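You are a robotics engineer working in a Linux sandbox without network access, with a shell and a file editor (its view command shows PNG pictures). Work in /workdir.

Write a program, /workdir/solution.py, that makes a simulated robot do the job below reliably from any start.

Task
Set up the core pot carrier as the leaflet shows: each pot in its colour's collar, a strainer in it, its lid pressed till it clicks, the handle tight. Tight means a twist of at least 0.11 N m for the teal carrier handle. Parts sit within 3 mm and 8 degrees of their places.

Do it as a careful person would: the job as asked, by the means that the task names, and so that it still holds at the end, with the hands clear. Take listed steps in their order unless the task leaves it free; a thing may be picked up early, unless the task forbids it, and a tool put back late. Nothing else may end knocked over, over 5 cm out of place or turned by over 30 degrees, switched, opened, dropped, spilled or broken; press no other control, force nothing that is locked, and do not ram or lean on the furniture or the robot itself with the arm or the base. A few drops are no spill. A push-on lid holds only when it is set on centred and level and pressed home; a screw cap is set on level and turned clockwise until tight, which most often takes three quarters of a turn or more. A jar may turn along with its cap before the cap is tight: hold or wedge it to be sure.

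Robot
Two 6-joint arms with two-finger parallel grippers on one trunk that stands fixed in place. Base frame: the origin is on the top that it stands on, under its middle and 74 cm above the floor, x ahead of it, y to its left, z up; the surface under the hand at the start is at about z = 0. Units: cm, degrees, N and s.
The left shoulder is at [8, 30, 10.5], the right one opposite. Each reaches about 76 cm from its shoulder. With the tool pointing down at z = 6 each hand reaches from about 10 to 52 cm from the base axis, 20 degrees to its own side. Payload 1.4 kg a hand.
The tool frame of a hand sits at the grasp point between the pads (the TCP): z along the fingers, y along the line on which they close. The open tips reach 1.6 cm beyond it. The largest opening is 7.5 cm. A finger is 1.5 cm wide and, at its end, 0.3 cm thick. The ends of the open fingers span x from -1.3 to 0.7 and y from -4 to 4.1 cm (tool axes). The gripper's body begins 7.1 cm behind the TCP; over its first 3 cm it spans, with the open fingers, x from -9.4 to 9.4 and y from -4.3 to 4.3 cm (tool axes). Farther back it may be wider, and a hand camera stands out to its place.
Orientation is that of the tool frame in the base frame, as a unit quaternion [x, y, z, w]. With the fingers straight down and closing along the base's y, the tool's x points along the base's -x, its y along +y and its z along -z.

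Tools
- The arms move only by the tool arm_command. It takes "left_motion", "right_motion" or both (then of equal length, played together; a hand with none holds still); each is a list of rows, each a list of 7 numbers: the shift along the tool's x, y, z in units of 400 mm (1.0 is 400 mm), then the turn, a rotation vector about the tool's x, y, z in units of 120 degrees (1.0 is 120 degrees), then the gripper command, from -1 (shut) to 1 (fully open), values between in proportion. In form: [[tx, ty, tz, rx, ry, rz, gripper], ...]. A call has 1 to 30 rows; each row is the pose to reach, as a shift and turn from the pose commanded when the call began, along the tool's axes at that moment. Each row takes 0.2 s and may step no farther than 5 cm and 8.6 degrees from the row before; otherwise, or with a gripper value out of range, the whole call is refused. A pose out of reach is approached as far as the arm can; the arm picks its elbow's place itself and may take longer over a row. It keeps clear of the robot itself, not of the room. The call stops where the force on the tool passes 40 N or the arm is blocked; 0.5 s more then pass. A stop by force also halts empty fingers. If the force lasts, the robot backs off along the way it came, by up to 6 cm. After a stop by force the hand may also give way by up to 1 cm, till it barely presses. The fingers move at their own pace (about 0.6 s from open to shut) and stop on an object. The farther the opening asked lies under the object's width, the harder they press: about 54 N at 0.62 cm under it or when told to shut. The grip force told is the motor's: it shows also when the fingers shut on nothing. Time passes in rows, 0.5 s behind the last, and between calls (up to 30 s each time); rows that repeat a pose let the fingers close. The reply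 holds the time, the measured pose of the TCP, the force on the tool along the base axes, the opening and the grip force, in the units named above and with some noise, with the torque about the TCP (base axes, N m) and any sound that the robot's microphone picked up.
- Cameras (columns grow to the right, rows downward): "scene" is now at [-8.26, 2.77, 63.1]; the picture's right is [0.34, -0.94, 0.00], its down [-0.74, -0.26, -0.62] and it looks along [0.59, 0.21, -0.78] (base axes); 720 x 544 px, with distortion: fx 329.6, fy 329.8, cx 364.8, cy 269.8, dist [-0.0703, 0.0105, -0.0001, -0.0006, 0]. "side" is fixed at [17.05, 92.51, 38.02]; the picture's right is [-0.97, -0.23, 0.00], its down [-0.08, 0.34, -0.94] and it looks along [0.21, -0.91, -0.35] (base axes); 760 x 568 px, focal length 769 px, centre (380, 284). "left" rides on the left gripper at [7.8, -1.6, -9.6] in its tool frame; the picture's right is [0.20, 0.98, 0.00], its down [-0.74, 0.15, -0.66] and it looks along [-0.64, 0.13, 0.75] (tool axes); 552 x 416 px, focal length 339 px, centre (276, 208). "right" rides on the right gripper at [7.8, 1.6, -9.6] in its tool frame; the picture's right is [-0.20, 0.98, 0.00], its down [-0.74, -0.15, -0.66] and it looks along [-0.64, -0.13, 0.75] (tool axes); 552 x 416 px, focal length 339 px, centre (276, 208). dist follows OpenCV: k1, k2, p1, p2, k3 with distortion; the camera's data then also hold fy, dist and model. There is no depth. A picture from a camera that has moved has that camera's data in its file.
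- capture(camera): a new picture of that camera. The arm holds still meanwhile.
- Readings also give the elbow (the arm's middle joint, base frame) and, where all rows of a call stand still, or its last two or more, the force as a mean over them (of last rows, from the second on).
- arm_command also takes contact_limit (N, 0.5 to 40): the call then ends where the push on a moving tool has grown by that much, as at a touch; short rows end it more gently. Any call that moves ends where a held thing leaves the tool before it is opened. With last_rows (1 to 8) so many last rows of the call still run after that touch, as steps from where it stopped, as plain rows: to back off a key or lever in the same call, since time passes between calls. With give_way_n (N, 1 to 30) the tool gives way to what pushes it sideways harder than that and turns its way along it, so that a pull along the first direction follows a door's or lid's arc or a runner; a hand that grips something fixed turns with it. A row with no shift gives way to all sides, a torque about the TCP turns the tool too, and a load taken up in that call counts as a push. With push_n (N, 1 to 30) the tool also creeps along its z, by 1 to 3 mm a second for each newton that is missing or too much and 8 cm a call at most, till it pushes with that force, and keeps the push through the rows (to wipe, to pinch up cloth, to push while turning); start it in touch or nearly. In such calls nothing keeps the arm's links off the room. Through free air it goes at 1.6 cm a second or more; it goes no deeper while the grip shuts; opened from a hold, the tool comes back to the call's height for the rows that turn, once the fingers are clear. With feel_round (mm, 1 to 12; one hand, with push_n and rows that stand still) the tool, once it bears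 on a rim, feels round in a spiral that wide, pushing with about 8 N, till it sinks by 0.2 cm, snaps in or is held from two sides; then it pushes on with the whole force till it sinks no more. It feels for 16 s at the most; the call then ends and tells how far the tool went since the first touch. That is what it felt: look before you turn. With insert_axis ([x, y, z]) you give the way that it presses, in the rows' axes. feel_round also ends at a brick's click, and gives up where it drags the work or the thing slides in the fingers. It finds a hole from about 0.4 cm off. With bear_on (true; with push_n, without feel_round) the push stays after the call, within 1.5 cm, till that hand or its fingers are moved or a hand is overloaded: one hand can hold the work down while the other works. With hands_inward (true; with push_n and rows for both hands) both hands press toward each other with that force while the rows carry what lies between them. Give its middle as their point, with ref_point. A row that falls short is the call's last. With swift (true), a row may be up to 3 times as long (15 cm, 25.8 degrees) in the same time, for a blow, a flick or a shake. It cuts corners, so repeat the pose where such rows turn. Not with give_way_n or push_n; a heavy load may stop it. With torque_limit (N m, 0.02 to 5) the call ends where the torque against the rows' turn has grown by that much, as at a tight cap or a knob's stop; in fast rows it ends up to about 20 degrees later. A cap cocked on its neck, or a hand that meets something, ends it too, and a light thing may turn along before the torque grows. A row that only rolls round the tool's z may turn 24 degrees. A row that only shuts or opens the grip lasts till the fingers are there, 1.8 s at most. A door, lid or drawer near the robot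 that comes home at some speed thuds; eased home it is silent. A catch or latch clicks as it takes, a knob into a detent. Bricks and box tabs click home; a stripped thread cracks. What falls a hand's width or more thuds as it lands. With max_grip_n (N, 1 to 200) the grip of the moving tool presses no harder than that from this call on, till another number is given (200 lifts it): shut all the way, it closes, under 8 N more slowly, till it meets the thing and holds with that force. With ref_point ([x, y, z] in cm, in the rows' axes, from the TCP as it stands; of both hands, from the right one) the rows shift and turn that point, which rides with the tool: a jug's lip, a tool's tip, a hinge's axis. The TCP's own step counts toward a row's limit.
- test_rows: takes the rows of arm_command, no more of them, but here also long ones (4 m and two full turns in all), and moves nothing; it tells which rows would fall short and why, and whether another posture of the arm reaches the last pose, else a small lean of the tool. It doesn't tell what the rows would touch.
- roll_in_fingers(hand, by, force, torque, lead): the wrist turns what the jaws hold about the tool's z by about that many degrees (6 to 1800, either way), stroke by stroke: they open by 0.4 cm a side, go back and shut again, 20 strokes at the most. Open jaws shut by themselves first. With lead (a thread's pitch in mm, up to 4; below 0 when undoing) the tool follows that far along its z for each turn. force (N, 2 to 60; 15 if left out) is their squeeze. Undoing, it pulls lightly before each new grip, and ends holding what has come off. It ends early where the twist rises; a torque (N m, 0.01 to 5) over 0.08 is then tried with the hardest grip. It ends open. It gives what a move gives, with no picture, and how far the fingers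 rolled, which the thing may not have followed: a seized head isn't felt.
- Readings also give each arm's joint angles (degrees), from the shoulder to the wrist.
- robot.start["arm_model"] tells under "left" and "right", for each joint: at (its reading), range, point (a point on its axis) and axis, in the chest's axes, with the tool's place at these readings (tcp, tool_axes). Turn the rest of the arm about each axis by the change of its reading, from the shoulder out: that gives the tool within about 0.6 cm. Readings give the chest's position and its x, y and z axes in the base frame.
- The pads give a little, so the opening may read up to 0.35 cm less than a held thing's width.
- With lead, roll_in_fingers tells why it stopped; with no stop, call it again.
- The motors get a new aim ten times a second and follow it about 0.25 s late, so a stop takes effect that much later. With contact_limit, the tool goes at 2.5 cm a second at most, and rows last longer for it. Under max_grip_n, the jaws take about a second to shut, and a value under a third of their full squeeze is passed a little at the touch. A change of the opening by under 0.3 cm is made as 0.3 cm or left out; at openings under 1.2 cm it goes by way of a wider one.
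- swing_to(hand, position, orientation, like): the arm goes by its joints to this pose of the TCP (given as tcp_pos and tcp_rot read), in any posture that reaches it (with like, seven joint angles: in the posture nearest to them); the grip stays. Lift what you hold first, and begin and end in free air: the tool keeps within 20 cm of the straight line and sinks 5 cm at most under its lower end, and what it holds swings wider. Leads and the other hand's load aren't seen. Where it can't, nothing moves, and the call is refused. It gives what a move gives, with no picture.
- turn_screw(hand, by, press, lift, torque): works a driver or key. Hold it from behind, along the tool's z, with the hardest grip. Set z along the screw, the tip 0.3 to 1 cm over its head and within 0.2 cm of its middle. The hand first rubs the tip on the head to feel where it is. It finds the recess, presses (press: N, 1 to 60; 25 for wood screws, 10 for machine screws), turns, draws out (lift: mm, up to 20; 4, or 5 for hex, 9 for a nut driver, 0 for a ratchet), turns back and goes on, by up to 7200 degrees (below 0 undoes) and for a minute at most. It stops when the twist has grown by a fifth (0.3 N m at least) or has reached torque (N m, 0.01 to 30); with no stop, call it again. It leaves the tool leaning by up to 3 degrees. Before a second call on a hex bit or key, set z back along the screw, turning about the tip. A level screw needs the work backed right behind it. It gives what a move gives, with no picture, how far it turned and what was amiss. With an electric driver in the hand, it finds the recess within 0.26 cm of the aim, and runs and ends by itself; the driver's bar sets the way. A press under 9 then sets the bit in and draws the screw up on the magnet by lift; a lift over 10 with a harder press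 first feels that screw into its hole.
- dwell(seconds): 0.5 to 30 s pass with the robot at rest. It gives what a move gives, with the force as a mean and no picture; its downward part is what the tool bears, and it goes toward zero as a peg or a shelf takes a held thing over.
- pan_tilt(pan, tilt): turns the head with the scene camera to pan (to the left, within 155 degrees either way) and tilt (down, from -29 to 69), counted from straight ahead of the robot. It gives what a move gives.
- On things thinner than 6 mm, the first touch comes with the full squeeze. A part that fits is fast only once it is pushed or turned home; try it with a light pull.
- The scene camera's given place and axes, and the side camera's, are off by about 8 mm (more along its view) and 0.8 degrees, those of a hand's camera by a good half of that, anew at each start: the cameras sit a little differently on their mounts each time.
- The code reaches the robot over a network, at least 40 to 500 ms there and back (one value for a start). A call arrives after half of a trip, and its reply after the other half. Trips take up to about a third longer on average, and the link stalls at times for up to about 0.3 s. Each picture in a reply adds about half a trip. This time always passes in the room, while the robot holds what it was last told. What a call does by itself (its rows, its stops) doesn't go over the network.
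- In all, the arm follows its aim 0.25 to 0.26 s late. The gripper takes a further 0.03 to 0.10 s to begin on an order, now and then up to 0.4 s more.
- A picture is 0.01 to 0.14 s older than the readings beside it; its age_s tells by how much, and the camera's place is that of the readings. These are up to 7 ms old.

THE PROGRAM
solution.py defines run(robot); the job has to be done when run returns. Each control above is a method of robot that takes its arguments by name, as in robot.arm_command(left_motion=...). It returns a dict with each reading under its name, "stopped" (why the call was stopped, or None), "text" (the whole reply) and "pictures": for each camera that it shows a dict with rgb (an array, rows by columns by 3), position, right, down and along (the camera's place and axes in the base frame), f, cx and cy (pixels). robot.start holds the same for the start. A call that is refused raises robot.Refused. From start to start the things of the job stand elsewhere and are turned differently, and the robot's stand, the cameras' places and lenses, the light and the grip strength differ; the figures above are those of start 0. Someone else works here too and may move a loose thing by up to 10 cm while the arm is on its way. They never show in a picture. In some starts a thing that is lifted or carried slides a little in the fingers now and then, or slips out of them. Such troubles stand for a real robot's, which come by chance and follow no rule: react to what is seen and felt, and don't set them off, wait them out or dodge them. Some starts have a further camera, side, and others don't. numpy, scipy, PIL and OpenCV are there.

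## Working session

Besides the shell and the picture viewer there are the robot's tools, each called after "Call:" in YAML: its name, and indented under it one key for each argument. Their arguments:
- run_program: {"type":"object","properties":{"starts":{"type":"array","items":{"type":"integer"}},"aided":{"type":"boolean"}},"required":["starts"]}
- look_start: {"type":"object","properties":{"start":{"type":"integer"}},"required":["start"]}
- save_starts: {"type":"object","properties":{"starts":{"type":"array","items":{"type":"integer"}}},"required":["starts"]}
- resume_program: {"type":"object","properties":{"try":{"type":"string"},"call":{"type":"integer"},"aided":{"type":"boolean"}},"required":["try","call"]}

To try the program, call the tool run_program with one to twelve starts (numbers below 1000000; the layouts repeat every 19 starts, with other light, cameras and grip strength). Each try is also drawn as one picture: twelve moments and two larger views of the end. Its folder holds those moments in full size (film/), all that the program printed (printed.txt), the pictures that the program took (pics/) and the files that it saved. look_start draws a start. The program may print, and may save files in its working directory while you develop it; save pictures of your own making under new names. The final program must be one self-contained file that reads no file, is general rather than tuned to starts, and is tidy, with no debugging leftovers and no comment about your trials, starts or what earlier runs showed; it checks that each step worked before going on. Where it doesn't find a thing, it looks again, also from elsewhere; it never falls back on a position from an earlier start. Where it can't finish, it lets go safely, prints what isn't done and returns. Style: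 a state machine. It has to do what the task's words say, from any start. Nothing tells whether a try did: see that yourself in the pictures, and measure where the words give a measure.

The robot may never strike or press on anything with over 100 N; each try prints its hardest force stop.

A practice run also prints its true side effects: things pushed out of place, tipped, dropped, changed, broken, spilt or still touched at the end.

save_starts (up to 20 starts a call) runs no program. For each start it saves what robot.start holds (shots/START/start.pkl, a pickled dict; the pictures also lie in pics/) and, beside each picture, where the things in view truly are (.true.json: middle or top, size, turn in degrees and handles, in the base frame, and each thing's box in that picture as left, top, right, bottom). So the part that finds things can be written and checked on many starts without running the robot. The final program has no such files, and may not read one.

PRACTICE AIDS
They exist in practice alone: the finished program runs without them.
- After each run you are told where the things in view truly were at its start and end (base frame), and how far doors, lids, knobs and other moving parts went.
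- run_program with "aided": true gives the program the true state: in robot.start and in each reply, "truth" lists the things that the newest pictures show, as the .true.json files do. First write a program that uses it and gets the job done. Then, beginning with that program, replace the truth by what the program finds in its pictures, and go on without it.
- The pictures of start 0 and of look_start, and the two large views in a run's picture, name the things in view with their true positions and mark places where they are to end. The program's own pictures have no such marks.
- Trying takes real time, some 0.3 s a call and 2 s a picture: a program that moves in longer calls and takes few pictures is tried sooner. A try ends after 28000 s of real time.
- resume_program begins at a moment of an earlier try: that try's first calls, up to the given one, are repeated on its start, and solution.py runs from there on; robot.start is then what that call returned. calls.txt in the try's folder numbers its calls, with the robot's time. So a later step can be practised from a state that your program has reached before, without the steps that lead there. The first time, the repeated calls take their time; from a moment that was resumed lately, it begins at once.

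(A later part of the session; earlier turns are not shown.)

View /workdir/tmp/film32.png

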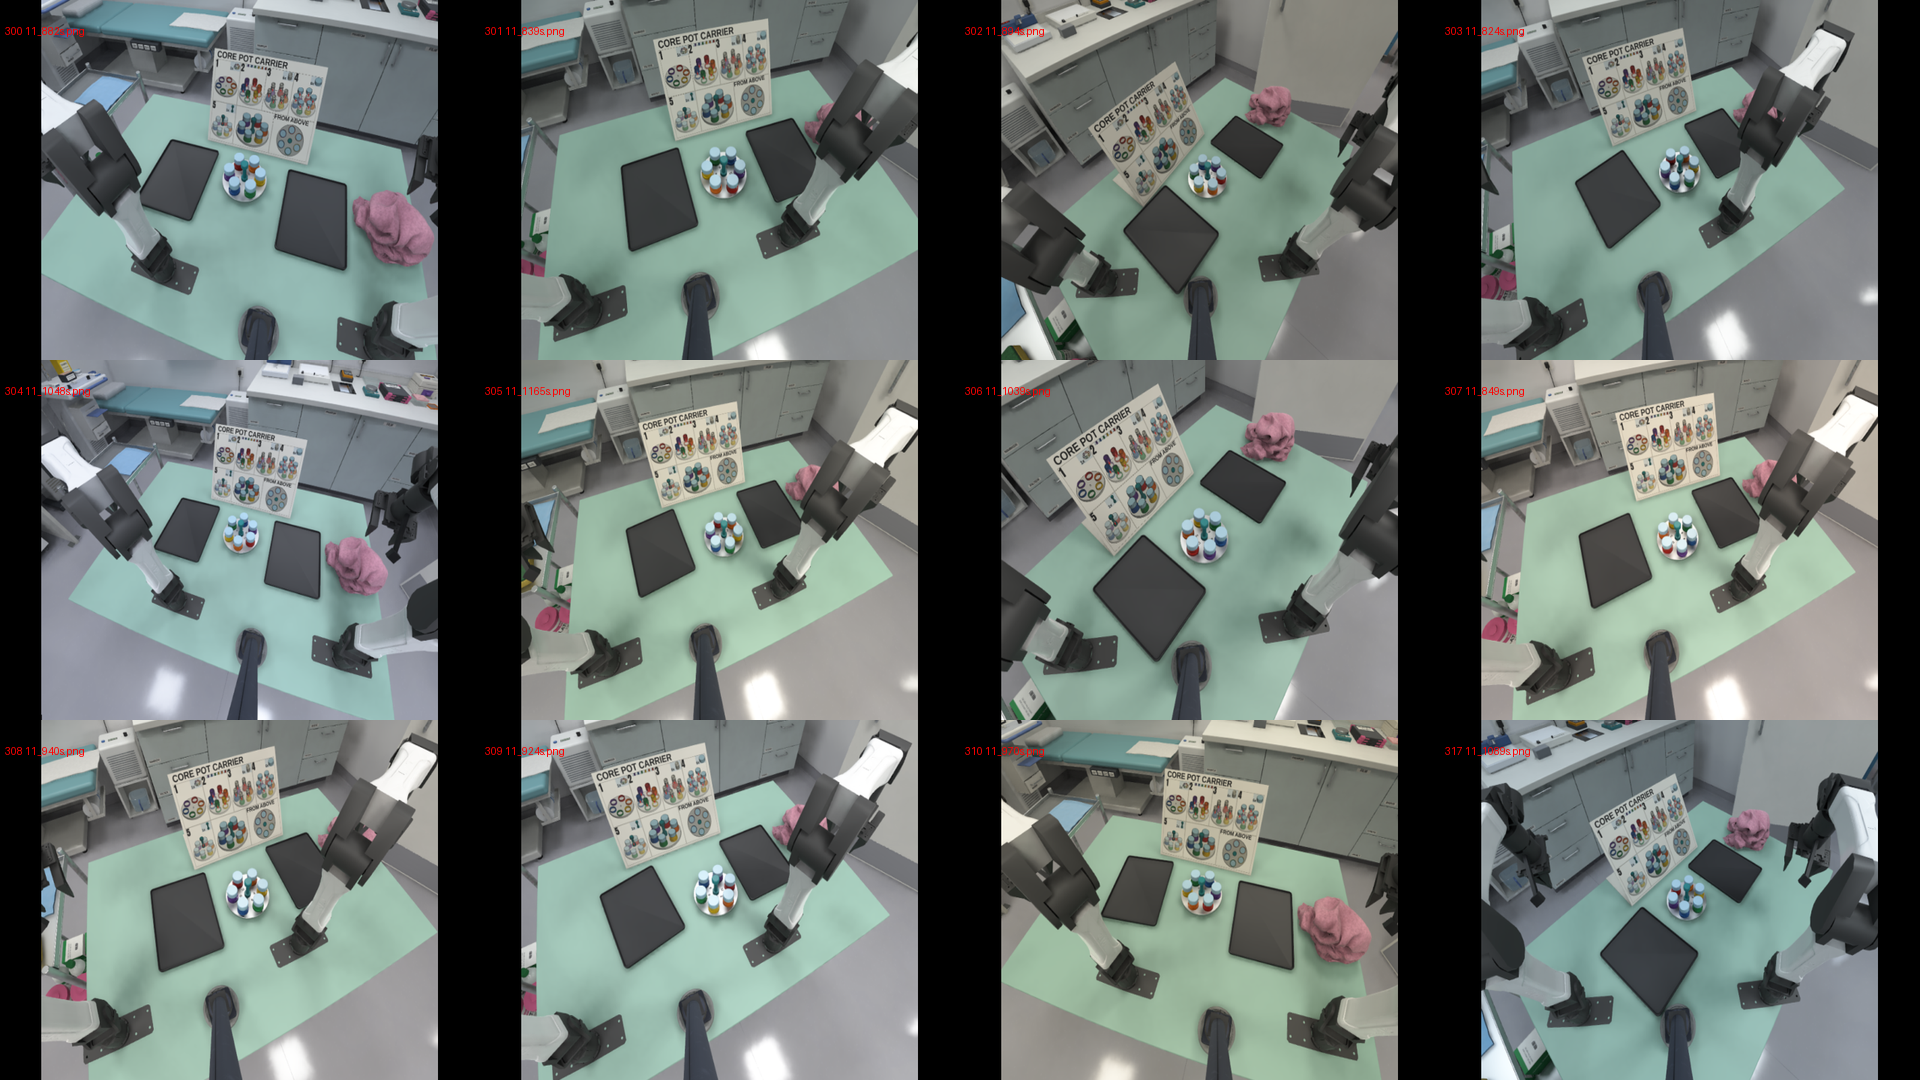

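```bash
cd /workdir && sed -n '1680,2252p' solution.py
```

```text
class Job:
    """The state machine: each state is a method that gives the next state."""

    def __init__(self, robot):
        self.bench = Bench(robot)
        self.planner = Planner(self.bench)
        self.link, self.arms, self.disc = self.bench.link, self.bench.arms, self.bench.disc
        self.part = self.move = self.lessons = self.unseen = None
        self.looks = self.troubles = self.clicks = self.turns = 0
        self.drags, self.verified = [0.06], False

    def run(self):
        state = self.survey
        while state:
            try:
                state = state()
            except Exception as trouble:
                if not isinstance(trouble, Stopped):
                    print(f"The step '{state.__name__}' was cut short: {trouble!r}")
                self.troubles += 1
                state = self.recover if self.troubles < MOST_TROUBLES else self.finish if self.troubles < MOST_TROUBLES + 3 else None
        for kind, berth in self.pending():
            print(f"Not done: {kind} ({berth})")

    # ---- helpers

    def pending(self):
        """The leaflet's steps that are still to do, in their order."""
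        parts = [self.bench.seated(*step) for step in STEPS]
        return [step for step, part in zip(STEPS, parts) if not (part and part.fast)]

    def arms_near(self, place):
        return sorted(self.arms, key=lambda arm: span(arm.chain.base, place))

    def park(self, arm):
        if not arm.parked:
            arm.follow(self.planner.route(arm, arm.park, arm.opening))

    def travel(self, arm, pose, opening=None):
        for other in self.arms:
            if other is not arm:
                self.park(other)
        path = self.planner.route(arm, arm.angles_for(pose), max(arm.opening, opening or 0))
        arm.follow(path, opening=opening, rest=1)

    def inspect(self, target, arms=None, **how):
        """Looks at a place with the camera of the first arm that can, and takes in all that it shows."""
        for arm in arms or self.arms_near(target):
            pose = self.planner.viewpoint(arm, target, **how)
            if pose:
                self.travel(arm, pose, None if arm.held else WIDE)
                view = self.bench.look(arm.camera, fingers=arm.fingers_seen < 3 and not arm.held)
                self.bench.sweep(view)
                return view
        return None

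    def overview(self, target):
        for arm in self.arms:
            self.park(arm)
        sight = target - self.bench.scene.pose().p
        tilt = np.degrees(np.arctan2(-sight[2], span(sight, 0 * UP)))
        self.link.call("pan_tilt", pan=float(np.clip(bearing(sight), -90, 90)), tilt=float(np.clip(tilt, 40, 68)))
        self.link.call("dwell", seconds=0.5)
        view = self.bench.look(self.bench.scene)
        self.bench.chart(view)
        self.bench.sweep(view)

    def seat_of(self, kind, berth, height):
        """The place, at a height, on the axis that a part of the kind is to have."""
        if berth == CENTRE:
            return at_height(self.disc.pose().p, height)
        pot = self.bench.seated("pot", berth)
        return at_height(pot.pose().p if pot and kind != "pot" else self.disc.pose()(collar_offset(berth)), height)

    def hand_for(self, foot, axis=UP):
        """The hand's pose, turned as planned, that holds the part along the axis with its foot at that place."""
        R, local = self.move.leave.hand.R, self.part.local
        R = turn_onto(R @ local.axis, axis) @ R
        return Pose(R, foot - R @ local.p)

    def over_seat(self, height, aside=0.0, axis=UP):
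        foot = self.seat_of(self.part.kind, self.move.berth, height) + aside
        return self.move.arm.tipped(self.hand_for(foot, axis), foot)

    def off_seat(self, part):
        return span(part.pose().p, self.seat_of(part.kind, part.berth or self.move.berth, 0))

    def taking_stance(self):
        """The planned hold on the part where it is now believed to be, or None if that no longer suits."""
        move, part, planned = self.move, self.part, self.move.take.part
        tilt = posture(np.degrees(np.arctan2(-planned.R[2, 0], planned.R[2, 2])))
        if not part.known or span(part.pose().p, planned.p) > 1.5 or posture(part.tilt) != abs(tilt):
            return None
        frame = max(level_frames(part.pose(), part.height, tilt), key=lambda frame: np.trace(frame.R.T @ planned.R))
        stance = self.planner.stance(move.arm, [frame], move.grip, move.opening, [part])
        return stance if np.isfinite(stance.cost) and np.linalg.norm(frame.step_from(planned)[3:]) < np.radians(25) else None

    def watch_carrier(self, view, berth):
        found = self.bench.find_disc(view)
        for part in self.bench.parts:
            guide = part.kind == "lid" if berth == CENTRE else part.kind == "pot" and part.berth == berth
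            if found and guide and part.berth and part is not self.part:
                self.bench.confirm(view, part)
        return found

    def watch(self):
        """Looks at the held part, which may have slid, and at where it is to go; tells whether both were seen."""
        bench, part, view = self.bench, self.part, self.bench.look(self.move.arm.camera)
        slide = spread((0.35, 0.02, 0.8), (1, 8, 1), 0.8 * UP - part.local.p)
        bench.belief.loosen(part.slot, 0.004 * slide)
        found = not self.move.berth or self.watch_carrier(view, self.move.berth)
        return bench.recover(view, part, slide) and found

    def jostle(self, share=1.0):
        """Allows for the carrier having been nudged."""
        self.bench.belief.loosen(self.disc.slot, share ** 2 * spread((0.04, 0.04, 0), (0, 0, 0.4)))

    def has_entered(self):
        """Looks whether the lowered part is in its seat; after several tries it needn't be so plainly."""
        part, slack = self.part, max(self.move.tries - 2, 0)
        self.jostle()
        self.watch()
        rim = part.pose().p[2] + part.radius * np.sin(np.radians(part.tilt))
        return self.off_seat(part) < CENTRED[part.kind] + 0.03 * slack and rim < ENTERED[part.kind] + 0.15 * slack

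    def seat(self, part, berth, height, doubt):
        """Takes a part for one that rests in its seat."""
        self.move.arm.held, part.berth = None, berth
        part.put(self.disc, upright(self.disc.pose().inverse()(self.seat_of(part.kind, berth, height))), doubt)
        self.bench.refill()

    def sits_well(self, part):
        raised = part.pose().p[2] - SEAT[part.kind]
        return self.off_seat(part) < 0.35 and part.tilt < 11 and -0.5 < raised < dict(pot=0.45, strainer=0.6, lid=0.65, handle=0.95)[part.kind]

    def unseat(self, part, seen):
        """Takes a part on the carrier for a loose one again."""
        self.bench.belief.attach(part, None)
        part.berth, part.fast, part.home, part.known, part.vague = None, False, False, seen, not seen
        self.bench.refill()

    def rank(self, part):
        """Of the loose parts, one that lies on the carrier comes first, and then the handiest."""
        centre = self.disc.pose().p
        effort = span(part.middle(), self.arms_near(centre)[0].chain.base) + 20 * part.stuck - 30 * part.vague
        return span(part.middle(), centre) > DISC_RADIUS, effort

    def berth_for(self, part):
        """Its own seat or else the farthest open one, with the place of the part's foot as it is let go there."""
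        base = self.arms_near(self.disc.pose().p)[0].chain.base
        berths = [part.colour] if part.colour else [berth for kind, berth in self.pending() if kind == part.kind]
        berth = max(berths, key=lambda berth: span(self.seat_of(part.kind, berth, 0), base))
        return berth, self.seat_of(part.kind, berth, LET_GO[part.kind])

    def twisted(self):
        """How far the hand has turned clockwise since the stroke began."""
        move = self.move
        return float((bearing(move.leave.hand.R[:, 1]) - bearing(move.arm.hand.R[:, 1]) + 90) % 360 - 90)

    def twist(self, angle, push, **options):
        """Swings the hand about the carrier's axis to that angle of the stroke, aiming push cm lower."""
        arm, start, pivot = self.move.arm, self.move.leave.hand, self.disc.pose().p
        R = about(2, -np.linspace(self.twisted(), angle, 25))
        arm.follow(arm.chain.inverse(R @ start.R, pivot + R @ (start.p - pivot) - push * UP), spin=7.5, **options)

    # ---- states

    def survey(self):
        """Clears the view and finds the table and what is on it."""
        bench = self.bench
        if not len(bench.places):
            view = bench.view(self.link.robot.start["pictures"]["scene"], bench.scene)
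            bench.chart(view)
            bench.sweep(view)
        for arm in self.arms:
            arm.park = self.planner.parking(arm)
            arm.follow(np.linspace(arm.true, self.planner.raised(arm, arm.true, 3), 4), opening=WIDE)
            arm.follow(np.linspace(arm.true, arm.tucked(arm.true[0]), 8))
        places = [35 * heading(angle) for angle in (0.0, 40.0, -40.0)]
        for place in [self.disc.pose().p] * self.disc.known + places:
            self.overview(place)
            if self.disc.known:
                return self.choose
        for place in places:
            self.inspect(place, distance=34, lowest=18)
            if self.disc.known:
                return self.choose
        return self.finish

    def calibrate(self):
        """Shows the disc to each hand's camera from several sides, which tells where the hands truly are."""
        if self.lessons is None:
            views = (dict(distance=30, lowest=15),) + VIEWS[1:]
            self.lessons = [(arm, how) for arm in self.arms_near(self.disc.pose().p)[::-1] for how in views]
        arm, how = self.lessons.pop(0)
        self.inspect(self.disc.middle(), [arm], **how)
        return self.choose

    def choose(self):
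        """Picks the next part and plans its move."""
        bench, pending = self.bench, self.pending()
        if not self.disc.known:
            return self.survey
        if self.lessons != []:
            return self.calibrate
        if not pending:
            return self.finish if self.verified else self.verify
        kind = pending[0][0]
        parts = [part for part in bench.parts if part.kind == kind and not part.fast]
        if max(part.tries for part in parts) > MOST_TRIES:
            return self.finish
        self.part = next((part for part in parts if part.berth), None)
        if self.part:
            self.part.tries += 1
            return self.check
        self.part = min(parts, key=lambda part: (part.known, not part.vague))
        if not any(part.known for part in parts) or (self.part.vague and not self.part.known and self.looks < 4):
            return self.search
        part = self.part = min((part for part in parts if part.known), key=self.rank)
        part.tries += 1
        self.move = None if part.vague else self.planner.next_move(part, *self.berth_for(part))
        return self.approach if self.move else self.make_room if part.stuck % 2 and not part.vague else self.examine

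    def make_room(self):
        """Moves a neighbour away from a part that the fingers can't get at."""
        self.part.stuck += 1
        middle = self.part.middle()
        near = [part for part in self.bench.parts if part.loose and not part.vague and 0 < span(part.middle(), middle) < 9]
        for part in sorted(near, key=lambda part: span(part.middle(), middle)):
            self.move = self.planner.transfer(part, SHIFTS, *self.berth_for(part))
            if self.move:
                self.part = part
                return self.approach
        return self.examine

    def search(self):
        """Takes one more look for a missing part, where it most likely is and hasn't been looked for."""
        bench, part = self.bench, self.part
        if self.looks % (MOST_LOOKS // 2) == 0:
            self.unseen = bench.usable.copy()
        self.looks += 1
        part.vague |= self.looks > 4
        near = np.exp(-0.5 * (span(bench.grid, part.middle()) / 8) ** 2) * part.pose().p.any()
        odds = self.unseen * (np.where(bench.bare, 0.15, 1.0) + 20 * near)
        odds = cv2.GaussianBlur(np.float32(odds), (0, 0), 6 / MAP_STEP) * self.unseen
        target = bench.grid[np.unravel_index(odds.argmax(), odds.shape)]
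        if self.looks % 4 == 2:
            self.overview(target)
        else:
            view = self.inspect(target, distance=28, lowest=14, **VIEWS[self.looks // 4 % 3])
            self.unseen &= span(bench.grid, target) > 5
            if view:
                shown = view.sample(cv2.erode(view.clear, np.ones((41, 41), np.uint8), borderValue=0), view.project(bench.grid)) > 0.5
                self.unseen &= ~(shown & (span(bench.grid, view.pose.p) < 30))
        return self.choose if self.looks < MOST_LOOKS or part.known else self.finish

    def examine(self):
        """Looks closely at a part whose posture is unsure or for which no move was found."""
        part = self.part
        part.stuck += not part.vague
        part.unseen += 1
        self.inspect(part.middle(), distance=22, lowest=10, **VIEWS[(part.tries - 1) % 3])
        if part.unseen >= len(VIEWS):
            part.known, part.vague, self.looks = False, True, 0
        return self.choose

    def approach(self):
        """Hovers over the part and checks that it is still there and can be reached."""
        move, bench = self.move, self.bench
        self.travel(move.arm, move.take.hand.shifted(LIFT * UP), move.opening)
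        view = bench.look(move.arm.camera)
        if self.part not in bench.sweep(view):
            return self.examine if self.part.known else self.choose
        return self.grasp if self.taking_stance() else self.choose

    def grasp(self):
        move, bench, part, arm = self.move, self.bench, self.part, self.move.arm
        arm.glide(self.taking_stance().hand, 1.2)
        view = bench.look(arm.camera)
        if bench.recover(view, part, spread((0.4, 0.4, 0.05), 1), 0.45) or bench.in_view(view, part) < 0.4:
            arm.jaws(0, max_grip_n=GRIP[part.kind])
            if -0.6 < arm.opening - breadth(part, move.grip) < 0.12:
                bench.belief.attach(part, arm)
                middle, axis = part.local(UP * part.height / 2) * (1, 0, 1), part.local.axis
                R = turn_onto(UP, axis * ((0, 1, 0) if by_ends(move.grip) else (1, 0, 1)))  # the pads square it up
                part.local = Pose(R, middle - R[:, 2] * part.height / 2)
                bench.belief.loosen(part.slot, spread(0.02, (0.3, 0.7, 0.3)), (1, 0, 1, 0, 1, 0))
                arm.held, arm.clasp, self.looks, self.clicks = part, arm.opening, 0, self.link.clicks
                arm.rise(LIFT)
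                return self.carry if move.berth else self.set_down
            arm.jaws(move.opening)
        self.planner.spurn(arm.hand)
        arm.rise(LIFT)
        part.vague = True
        return self.examine

    def set_down(self):
        """Leaves the held part on a bare place."""
        move, bench, part, arm = self.move, self.bench, self.part, self.move.arm
        rest = move.leave.part
        high = rest.p + LIFT * UP
        self.travel(arm, arm.tipped(self.hand_for(high, rest.axis), high))
        self.watch()
        arm.glide(self.hand_for(rest.p + 0.8 * UP, rest.axis), 1.0)
        self.watch()
        arm.glide(self.hand_for(rest.p, rest.axis), 0.3)
        middle, tilt = at_height(part.middle(), 0), angle_between(rest.axis, UP)
        doubt = spread((0.3, 0.3, 0.01), 0.02) if posture(tilt) != 90 else spread((0.5, 0.5, 0.1), 4)
        arm.held, part.vague, part.stuck = None, tilt > 1, 0
        part.put(None, part.resting(middle, bearing(rest.axis), posture(tilt)), doubt)
        arm.jaws(move.opening)
        arm.rise(LIFT)
        bench.find_again(bench.look(arm.camera), part)
        part.vague |= not part.known
        return self.choose

    def put_away(self):
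        """Finds a bare place for a held part that can't be seated as it is held."""
        move = self.move
        move.berth, move.leave = None, self.planner.putting_away(move.arm, self.part)
        return self.set_down if move.leave else self.finish

    def carry(self):
        """Brings the held part over its seat."""
        move, part, arm = self.move, self.part, self.move.arm
        move.tries += 1
        foot = self.seat_of(part.kind, move.berth, LET_GO[part.kind])
        move.leave = self.planner.leaving(arm, part, part.local.inverse(), move.berth, foot)
        if not np.isfinite(move.leave.cost) or move.tries > 4:
            return self.put_away
        self.travel(arm, self.over_seat(HOVER[part.kind]))
        if not self.watch():
            if not self.inspect(self.disc.middle(), [arm], distance=30, lowest=15) or move.tries > 1:
                self.overview(self.disc.pose().p)
            return self.carry
        return self.align if self.off_seat(part) < 1.5 and part.pose().p[2] > HOVER[part.kind] - 1.5 else self.carry

    def align(self):
        """Lowers the held part in steps, by sight, to just over its seat."""
        part, arm = self.part, self.move.arm
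        for gap in (1.3, 0.45) + (0.3,) * (5 if part.kind == "handle" else 2):
            arm.glide(self.over_seat(ENTRY[part.kind] + gap), 0.8)
            if not self.watch() or self.off_seat(part) > 1.0:
                arm.rise(HOVER[part.kind] - ENTRY[part.kind] - gap)
                return self.carry
            if gap < 1 and self.off_seat(part) < 0.07:
                break
        return self.hook if part.kind == "lid" else self.insert

    def insert(self):
        """Lowers the part into its seat. Where it bears on a rim instead, it is lifted a little and aimed anew."""
        part, move, aside = self.part, self.move, np.zeros(3)
        for peck in range(MOST_PECKS):
            move.arm.glide(self.over_seat(LET_GO[part.kind], aside + 0.035 * peck * heading(137.5 * peck)), 0.4)
            if self.has_entered():
                return self.engage if part.kind == "handle" else self.release
            if self.off_seat(part) > 1.0:
                break
            aside += 0.7 * (self.seat_of(part.kind, move.berth, 0) - at_height(part.pose().p, 0))
            aside *= 0.4 / max(np.linalg.norm(aside), 0.4)
            move.arm.glide(self.over_seat(ENTRY[part.kind] + 0.3, aside), 0.6)
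        return self.withdraw

    def hook(self):
        """Lowers a lid with one side first, since the strainer catches in a level one, and then levels it."""
        move, arm = self.move, self.move.arm
        side = heading(bearing(arm.hand.R[:, 0]) + 137.5 * move.hooks)
        hands = [self.over_seat(height, shift * side, UP + np.radians(tilt) * side) for height, shift, tilt in HOOK]
        arm.follow(np.array([arm.true] + [arm.angles_for(hand) for hand in hands]), 0.25, rest=1, spin=3.0)
        move.hooks += 1
        if self.has_entered():
            return self.release
        arm.rise(1.2, 0.4)
        return self.align if move.hooks % MOST_PECKS else self.withdraw

    def withdraw(self):
        """Takes the held part up again, for a try with the hand turned another way."""
        part, arm = self.part, self.move.arm
        self.planner.spurn(arm.hand)
        arm.rise(max(HOVER[part.kind] - part.pose().p[2], 1.0), 0.8)
        if part.kind != "lid":
            return self.carry
        strainer = self.bench.seated("strainer", self.move.berth)  # the lid may have pulled it out
        strainer.fast = bool(self.bench.confirm(self.bench.look(arm.camera), strainer))
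        return self.carry if strainer.fast else self.put_away

    def release(self):
        part, arm = self.part, self.move.arm
        part.home = self.link.clicks > self.clicks
        self.seat(part, self.move.berth, SEAT[part.kind] + 0.1 * (part.kind == "lid"), spread((0.06, 0.06, 0.2), 1.5))
        arm.jaws(2 * part.radius + 0.7)
        arm.rise(LIFT)
        return self.check

    def engage(self):
        """Begins the first stroke with the handle as it is held."""
        height = self.part.pose().p[2]
        self.move.leave.hand, self.turns = self.over_seat(height), 0
        self.seat(self.part, CENTRE, height, spread((0.07, 0.07, 0.1), 1))
        return self.screw

    def check(self):
        """Makes sure by sight that a part which was left on the carrier sits in its seat."""
        bench, part = self.bench, self.part
        arm = min(self.arms, key=lambda arm: span(arm.hand.p, part.middle()))
        well = amiss = 0
        for how in (None,) * bool(span(arm.hand.p, part.middle()) < 3) + VIEWS:
            view, believed = bench.look(arm.camera) if how is None else self.inspect(part.middle(), **how), part.local
            if not (view and self.watch_carrier(view, part.berth)):
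                continue
            support = bench.recover(view, part, spread((0.4, 0.4, 0.7), (14, 14, 1)), guesses=part.cocked() if part.kind == "lid" else ())
            if support and self.sits_well(part):
                well += 1 + (support > PLAINLY[part.kind])
            elif support > 0.7 and part.pose().p[2] > SEAT[part.kind] - 0.5:
                well, amiss = 0, amiss + 1
            else:
                part.put(self.disc, believed, spread((0.1, 0.1, 0.2), 2))
            if well >= 2:
                part.home &= bool(part.pose().p[2] < SEAT[part.kind] + 0.3)
                part.fast = part.home or part.kind in ("pot", "strainer")
                return self.choose if part.fast else self.press if part.kind == "lid" else self.reach
            if amiss >= 2:
                break
        self.unseat(part, amiss + well > 0)
        return self.choose

    def press(self):
        """Presses on the middle of a lid with shut fingertips, harder and harder, till it clicks."""
        lid = self.part
        move = self.move = self.planner.pressing(lid)
        if not move:
            return self.examine
        arm = move.arm
        self.travel(arm, move.take.hand.shifted(1.5 * UP), 0.0)
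        view = self.bench.look(arm.camera)
        if not self.watch_carrier(view, lid.berth) or span(lid.pose().p, move.take.part.p) > 1:
            return self.choose
        top = move.take.hand.shifted(lid.pose().p - move.take.part.p)
        arm.glide(top.shifted(0.15 * UP), 0.6)
        idle, self.clicks = arm.force[2], self.link.clicks
        give = max((span(top.p, arm.chain.base) / 30) ** 2, 1.0)  # the farther out, the softer is the arm
        for depth in give * np.arange(0.7, 5.5, 0.35):
            arm.glide(top.shifted(-depth * UP), 0.2 * give)
            askew = arm.hand.p[2] - top.p[2] + lid.pose().p[2] > SEAT["lid"] + 0.68 + 0.1 * lid.stuck or span(arm.hand.p, top.p) > 0.6
            if self.link.clicks > self.clicks or arm.force[2] - idle > PRESS_LIMIT or askew:
                break
        arm.glide(top.shifted(0.3 * UP), 0.6 * give, rest=0)
        arm.glide(top.shifted(3.0 * UP), 1.2)
        self.jostle()
        if self.link.clicks == self.clicks:
            lid.stuck += 1
            if lid.stuck % 2 == 0:
                self.unseat(lid, True)
            return self.choose
        lid.fast = lid.home = True
        lid.put(self.disc, upright(at_height(lid.local.p, SEAT["lid"])), spread((0.05, 0.05, 0.03), 0.5))
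        return self.choose

    def reach(self):
        """Brings an open hand down round the knob of the handle that stands on the carrier."""
        handle = self.part
        move = self.move = self.planner.screwing(handle)
        if self.turns > MOST_TURNS:
            return self.finish
        if not move:
            return self.examine
        self.travel(move.arm, move.take.hand.shifted(3.0 * UP), KNOB_OPENING)
        view = self.bench.look(move.arm.camera)
        if not (self.watch_carrier(view, CENTRE) and self.bench.confirm(view, handle)) or span(handle.pose().p, move.take.part.p) > 1:
            return self.choose
        move.arm.glide(move.take.hand.shifted(handle.pose().p - move.take.part.p), 1.0)
        return self.seize

    def seize(self):
        """Centres the open fingers on the knob, by sight, and grips it."""
        bench, move, handle, arm = self.bench, self.move, self.part, self.move.arm
        self.jostle(5)
        bench.belief.loosen(handle.slot, spread((0.01, 0.01, 0.06), 0.3))
        view = bench.look(arm.camera)
        if self.watch_carrier(view, CENTRE) and bench.confirm(view, handle) and self.sits_well(handle):
            move.leave.hand = Pose(move.leave.part.R, self.seat_of("handle", CENTRE, handle.pose().p[2])) @ move.grip
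            arm.glide(Pose(move.leave.part.R, handle.pose().p) @ move.grip, 0.5)
            arm.jaws(0, max_grip_n=GRIP["handle"] if self.turns < 0.7 * MOST_TURNS else 200)
            if -0.6 < arm.opening - 2 * handle.radius < 0.3:
                return self.screw
            arm.jaws(KNOB_OPENING)
        arm.rise(LIFT)
        return self.choose

    def screw(self):
        """One clockwise stroke, which ends early where the twist rises."""
        try:
            self.twist(self.move.leave.stroke, 0.9, torque_limit=SNUG)
        except Stopped:
            return self.tighten
        self.drags.append(self.move.arm.torque[2])
        return self.regrip

    def tighten(self):
        """Turns on in small steps, bearing down so that the disc stays put, till the twist reads firm, or tight twice."""
        begun, twists = self.twisted(), [0.0]
        for angle in np.arange(begun + 3, min(begun + 50, self.move.leave.stroke + 3), 4):
            self.twist(angle, 1.5, rest=2)
            twists.append(self.move.arm.torque[2] - np.median(self.drags))
            if twists[-1] > FIRM or min(twists[-2:]) > TIGHT:
                self.part.home = True
                break
        return self.regrip

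    def regrip(self):
        """Lets go of the knob, and swings back for the next stroke if one is needed."""
        arm = self.move.arm
        self.turns += max(self.twisted(), self.move.leave.stroke / 2) / 360
        self.twist(self.twisted(), 0.0, rest=1)
        arm.jaws(KNOB_OPENING)
        if self.part.home or self.turns > MOST_TURNS:
            self.jostle(8)
            arm.rise(LIFT)
            return self.check
        self.twist(0.0, 0.0, rest=1)
        return self.seize

    def verify(self):
        """Looks the finished carrier over; a lid or the handle that doesn't show in its place is checked anew."""
        doubted = [part for part in self.bench.parts if part.kind in ("lid", "handle")]
        self.verified = True
        for how in VIEWS:
            view = doubted and self.inspect(self.disc.middle(), distance=28, lowest=15, **how)
            if view:
                doubted = [part for part in doubted if not (self.bench.confirm(view, part) and self.sits_well(part))]
        for part in doubted:
            part.fast = False
        return self.choose

    def recover(self):
        """After a stopped move: notes a part that was lost, and gets the hands clear."""
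        bench = self.bench
        self.jostle(10)
        for arm in self.arms:
            part = arm.held
            if part and arm.empty and self.move.berth and self.off_seat(part) < 2:
                self.seat(part, self.move.berth, SEAT[part.kind], spread((0.06, 0.06, 0.3), 1.5))
            elif part and arm.empty:
                arm.held = None
                part.put(None, upright(at_height(part.middle(), 0)), ANYWHERE)
                part.known, part.vague, self.looks = False, True, 0
            elif not part and arm.grip == -1 and arm.opening > 0.5:
                arm.jaws(arm.opening + 1.0)
            if not arm.parked:
                self.planner.spurn(arm.hand)
                arm.rise(3.0)
        if self.move and self.move.arm.held:
            return self.carry if self.move.berth else self.put_away
        return self.choose

    def finish(self):
        """Sets down what is still held and takes the hands away."""
        for arm in self.arms:
            if arm.held:
                stance = self.planner.putting_away(arm, arm.held)
                if stance:
                    self.travel(arm, stance.hand.shifted(LIFT * UP))
                    arm.glide(stance.hand, 0.6)
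                arm.held = None
            if arm.grip == -1 and arm.opening > 0.5:
                arm.jaws(arm.opening + 1.2)
                arm.rise(LIFT)
            self.park(arm)
        return None


def run(robot):
    Job(robot).run()
```

```bash
cd /workdir && cat > tmp/seq32.py <<'EOF'
import glob, os, sys
from PIL import Image, ImageDraw
r, a, b, step, out = sys.argv[1], int(sys.argv[2]), int(sys.argv[3]), int(sys.argv[4]), sys.argv[5]
ps = sorted(glob.glob(r + '/pics/*.png'), key=lambda s: int(os.path.basename(s).split('_')[0]))[a:b:step]
cols = 12
W, H = 160, 135
sheet = Image.new('RGB', (cols * W, -(-len(ps) // cols) * H))
for i, p in enumerate(ps):
    im = Image.open(p).convert('RGB')
    if 'left' in p or 'right' in p: im = im.crop((96, 20, 456, 324))
    im = im.resize((W, H), Image.LANCZOS)
    ImageDraw.Draw(im).text((2, 2), os.path.basename(p)[:-4], fill=(255, 0, 0))
    sheet.paste(im, (i % cols * W, i // cols * H))
sheet.save(out)
EOF
python tmp/seq32.py runs/032_start305 0 120 1 tmp/s305a.png; python tmp/seq32.py runs/032_start305 120 240 1 tmp/s305b.png; python tmp/seq32.py runs/032_start317 0 120 1 tmp/s317a.png; python tmp/seq32.py runs/032_start317 120 240 1 tmp/s317b.png
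```

```text
(no output)
```

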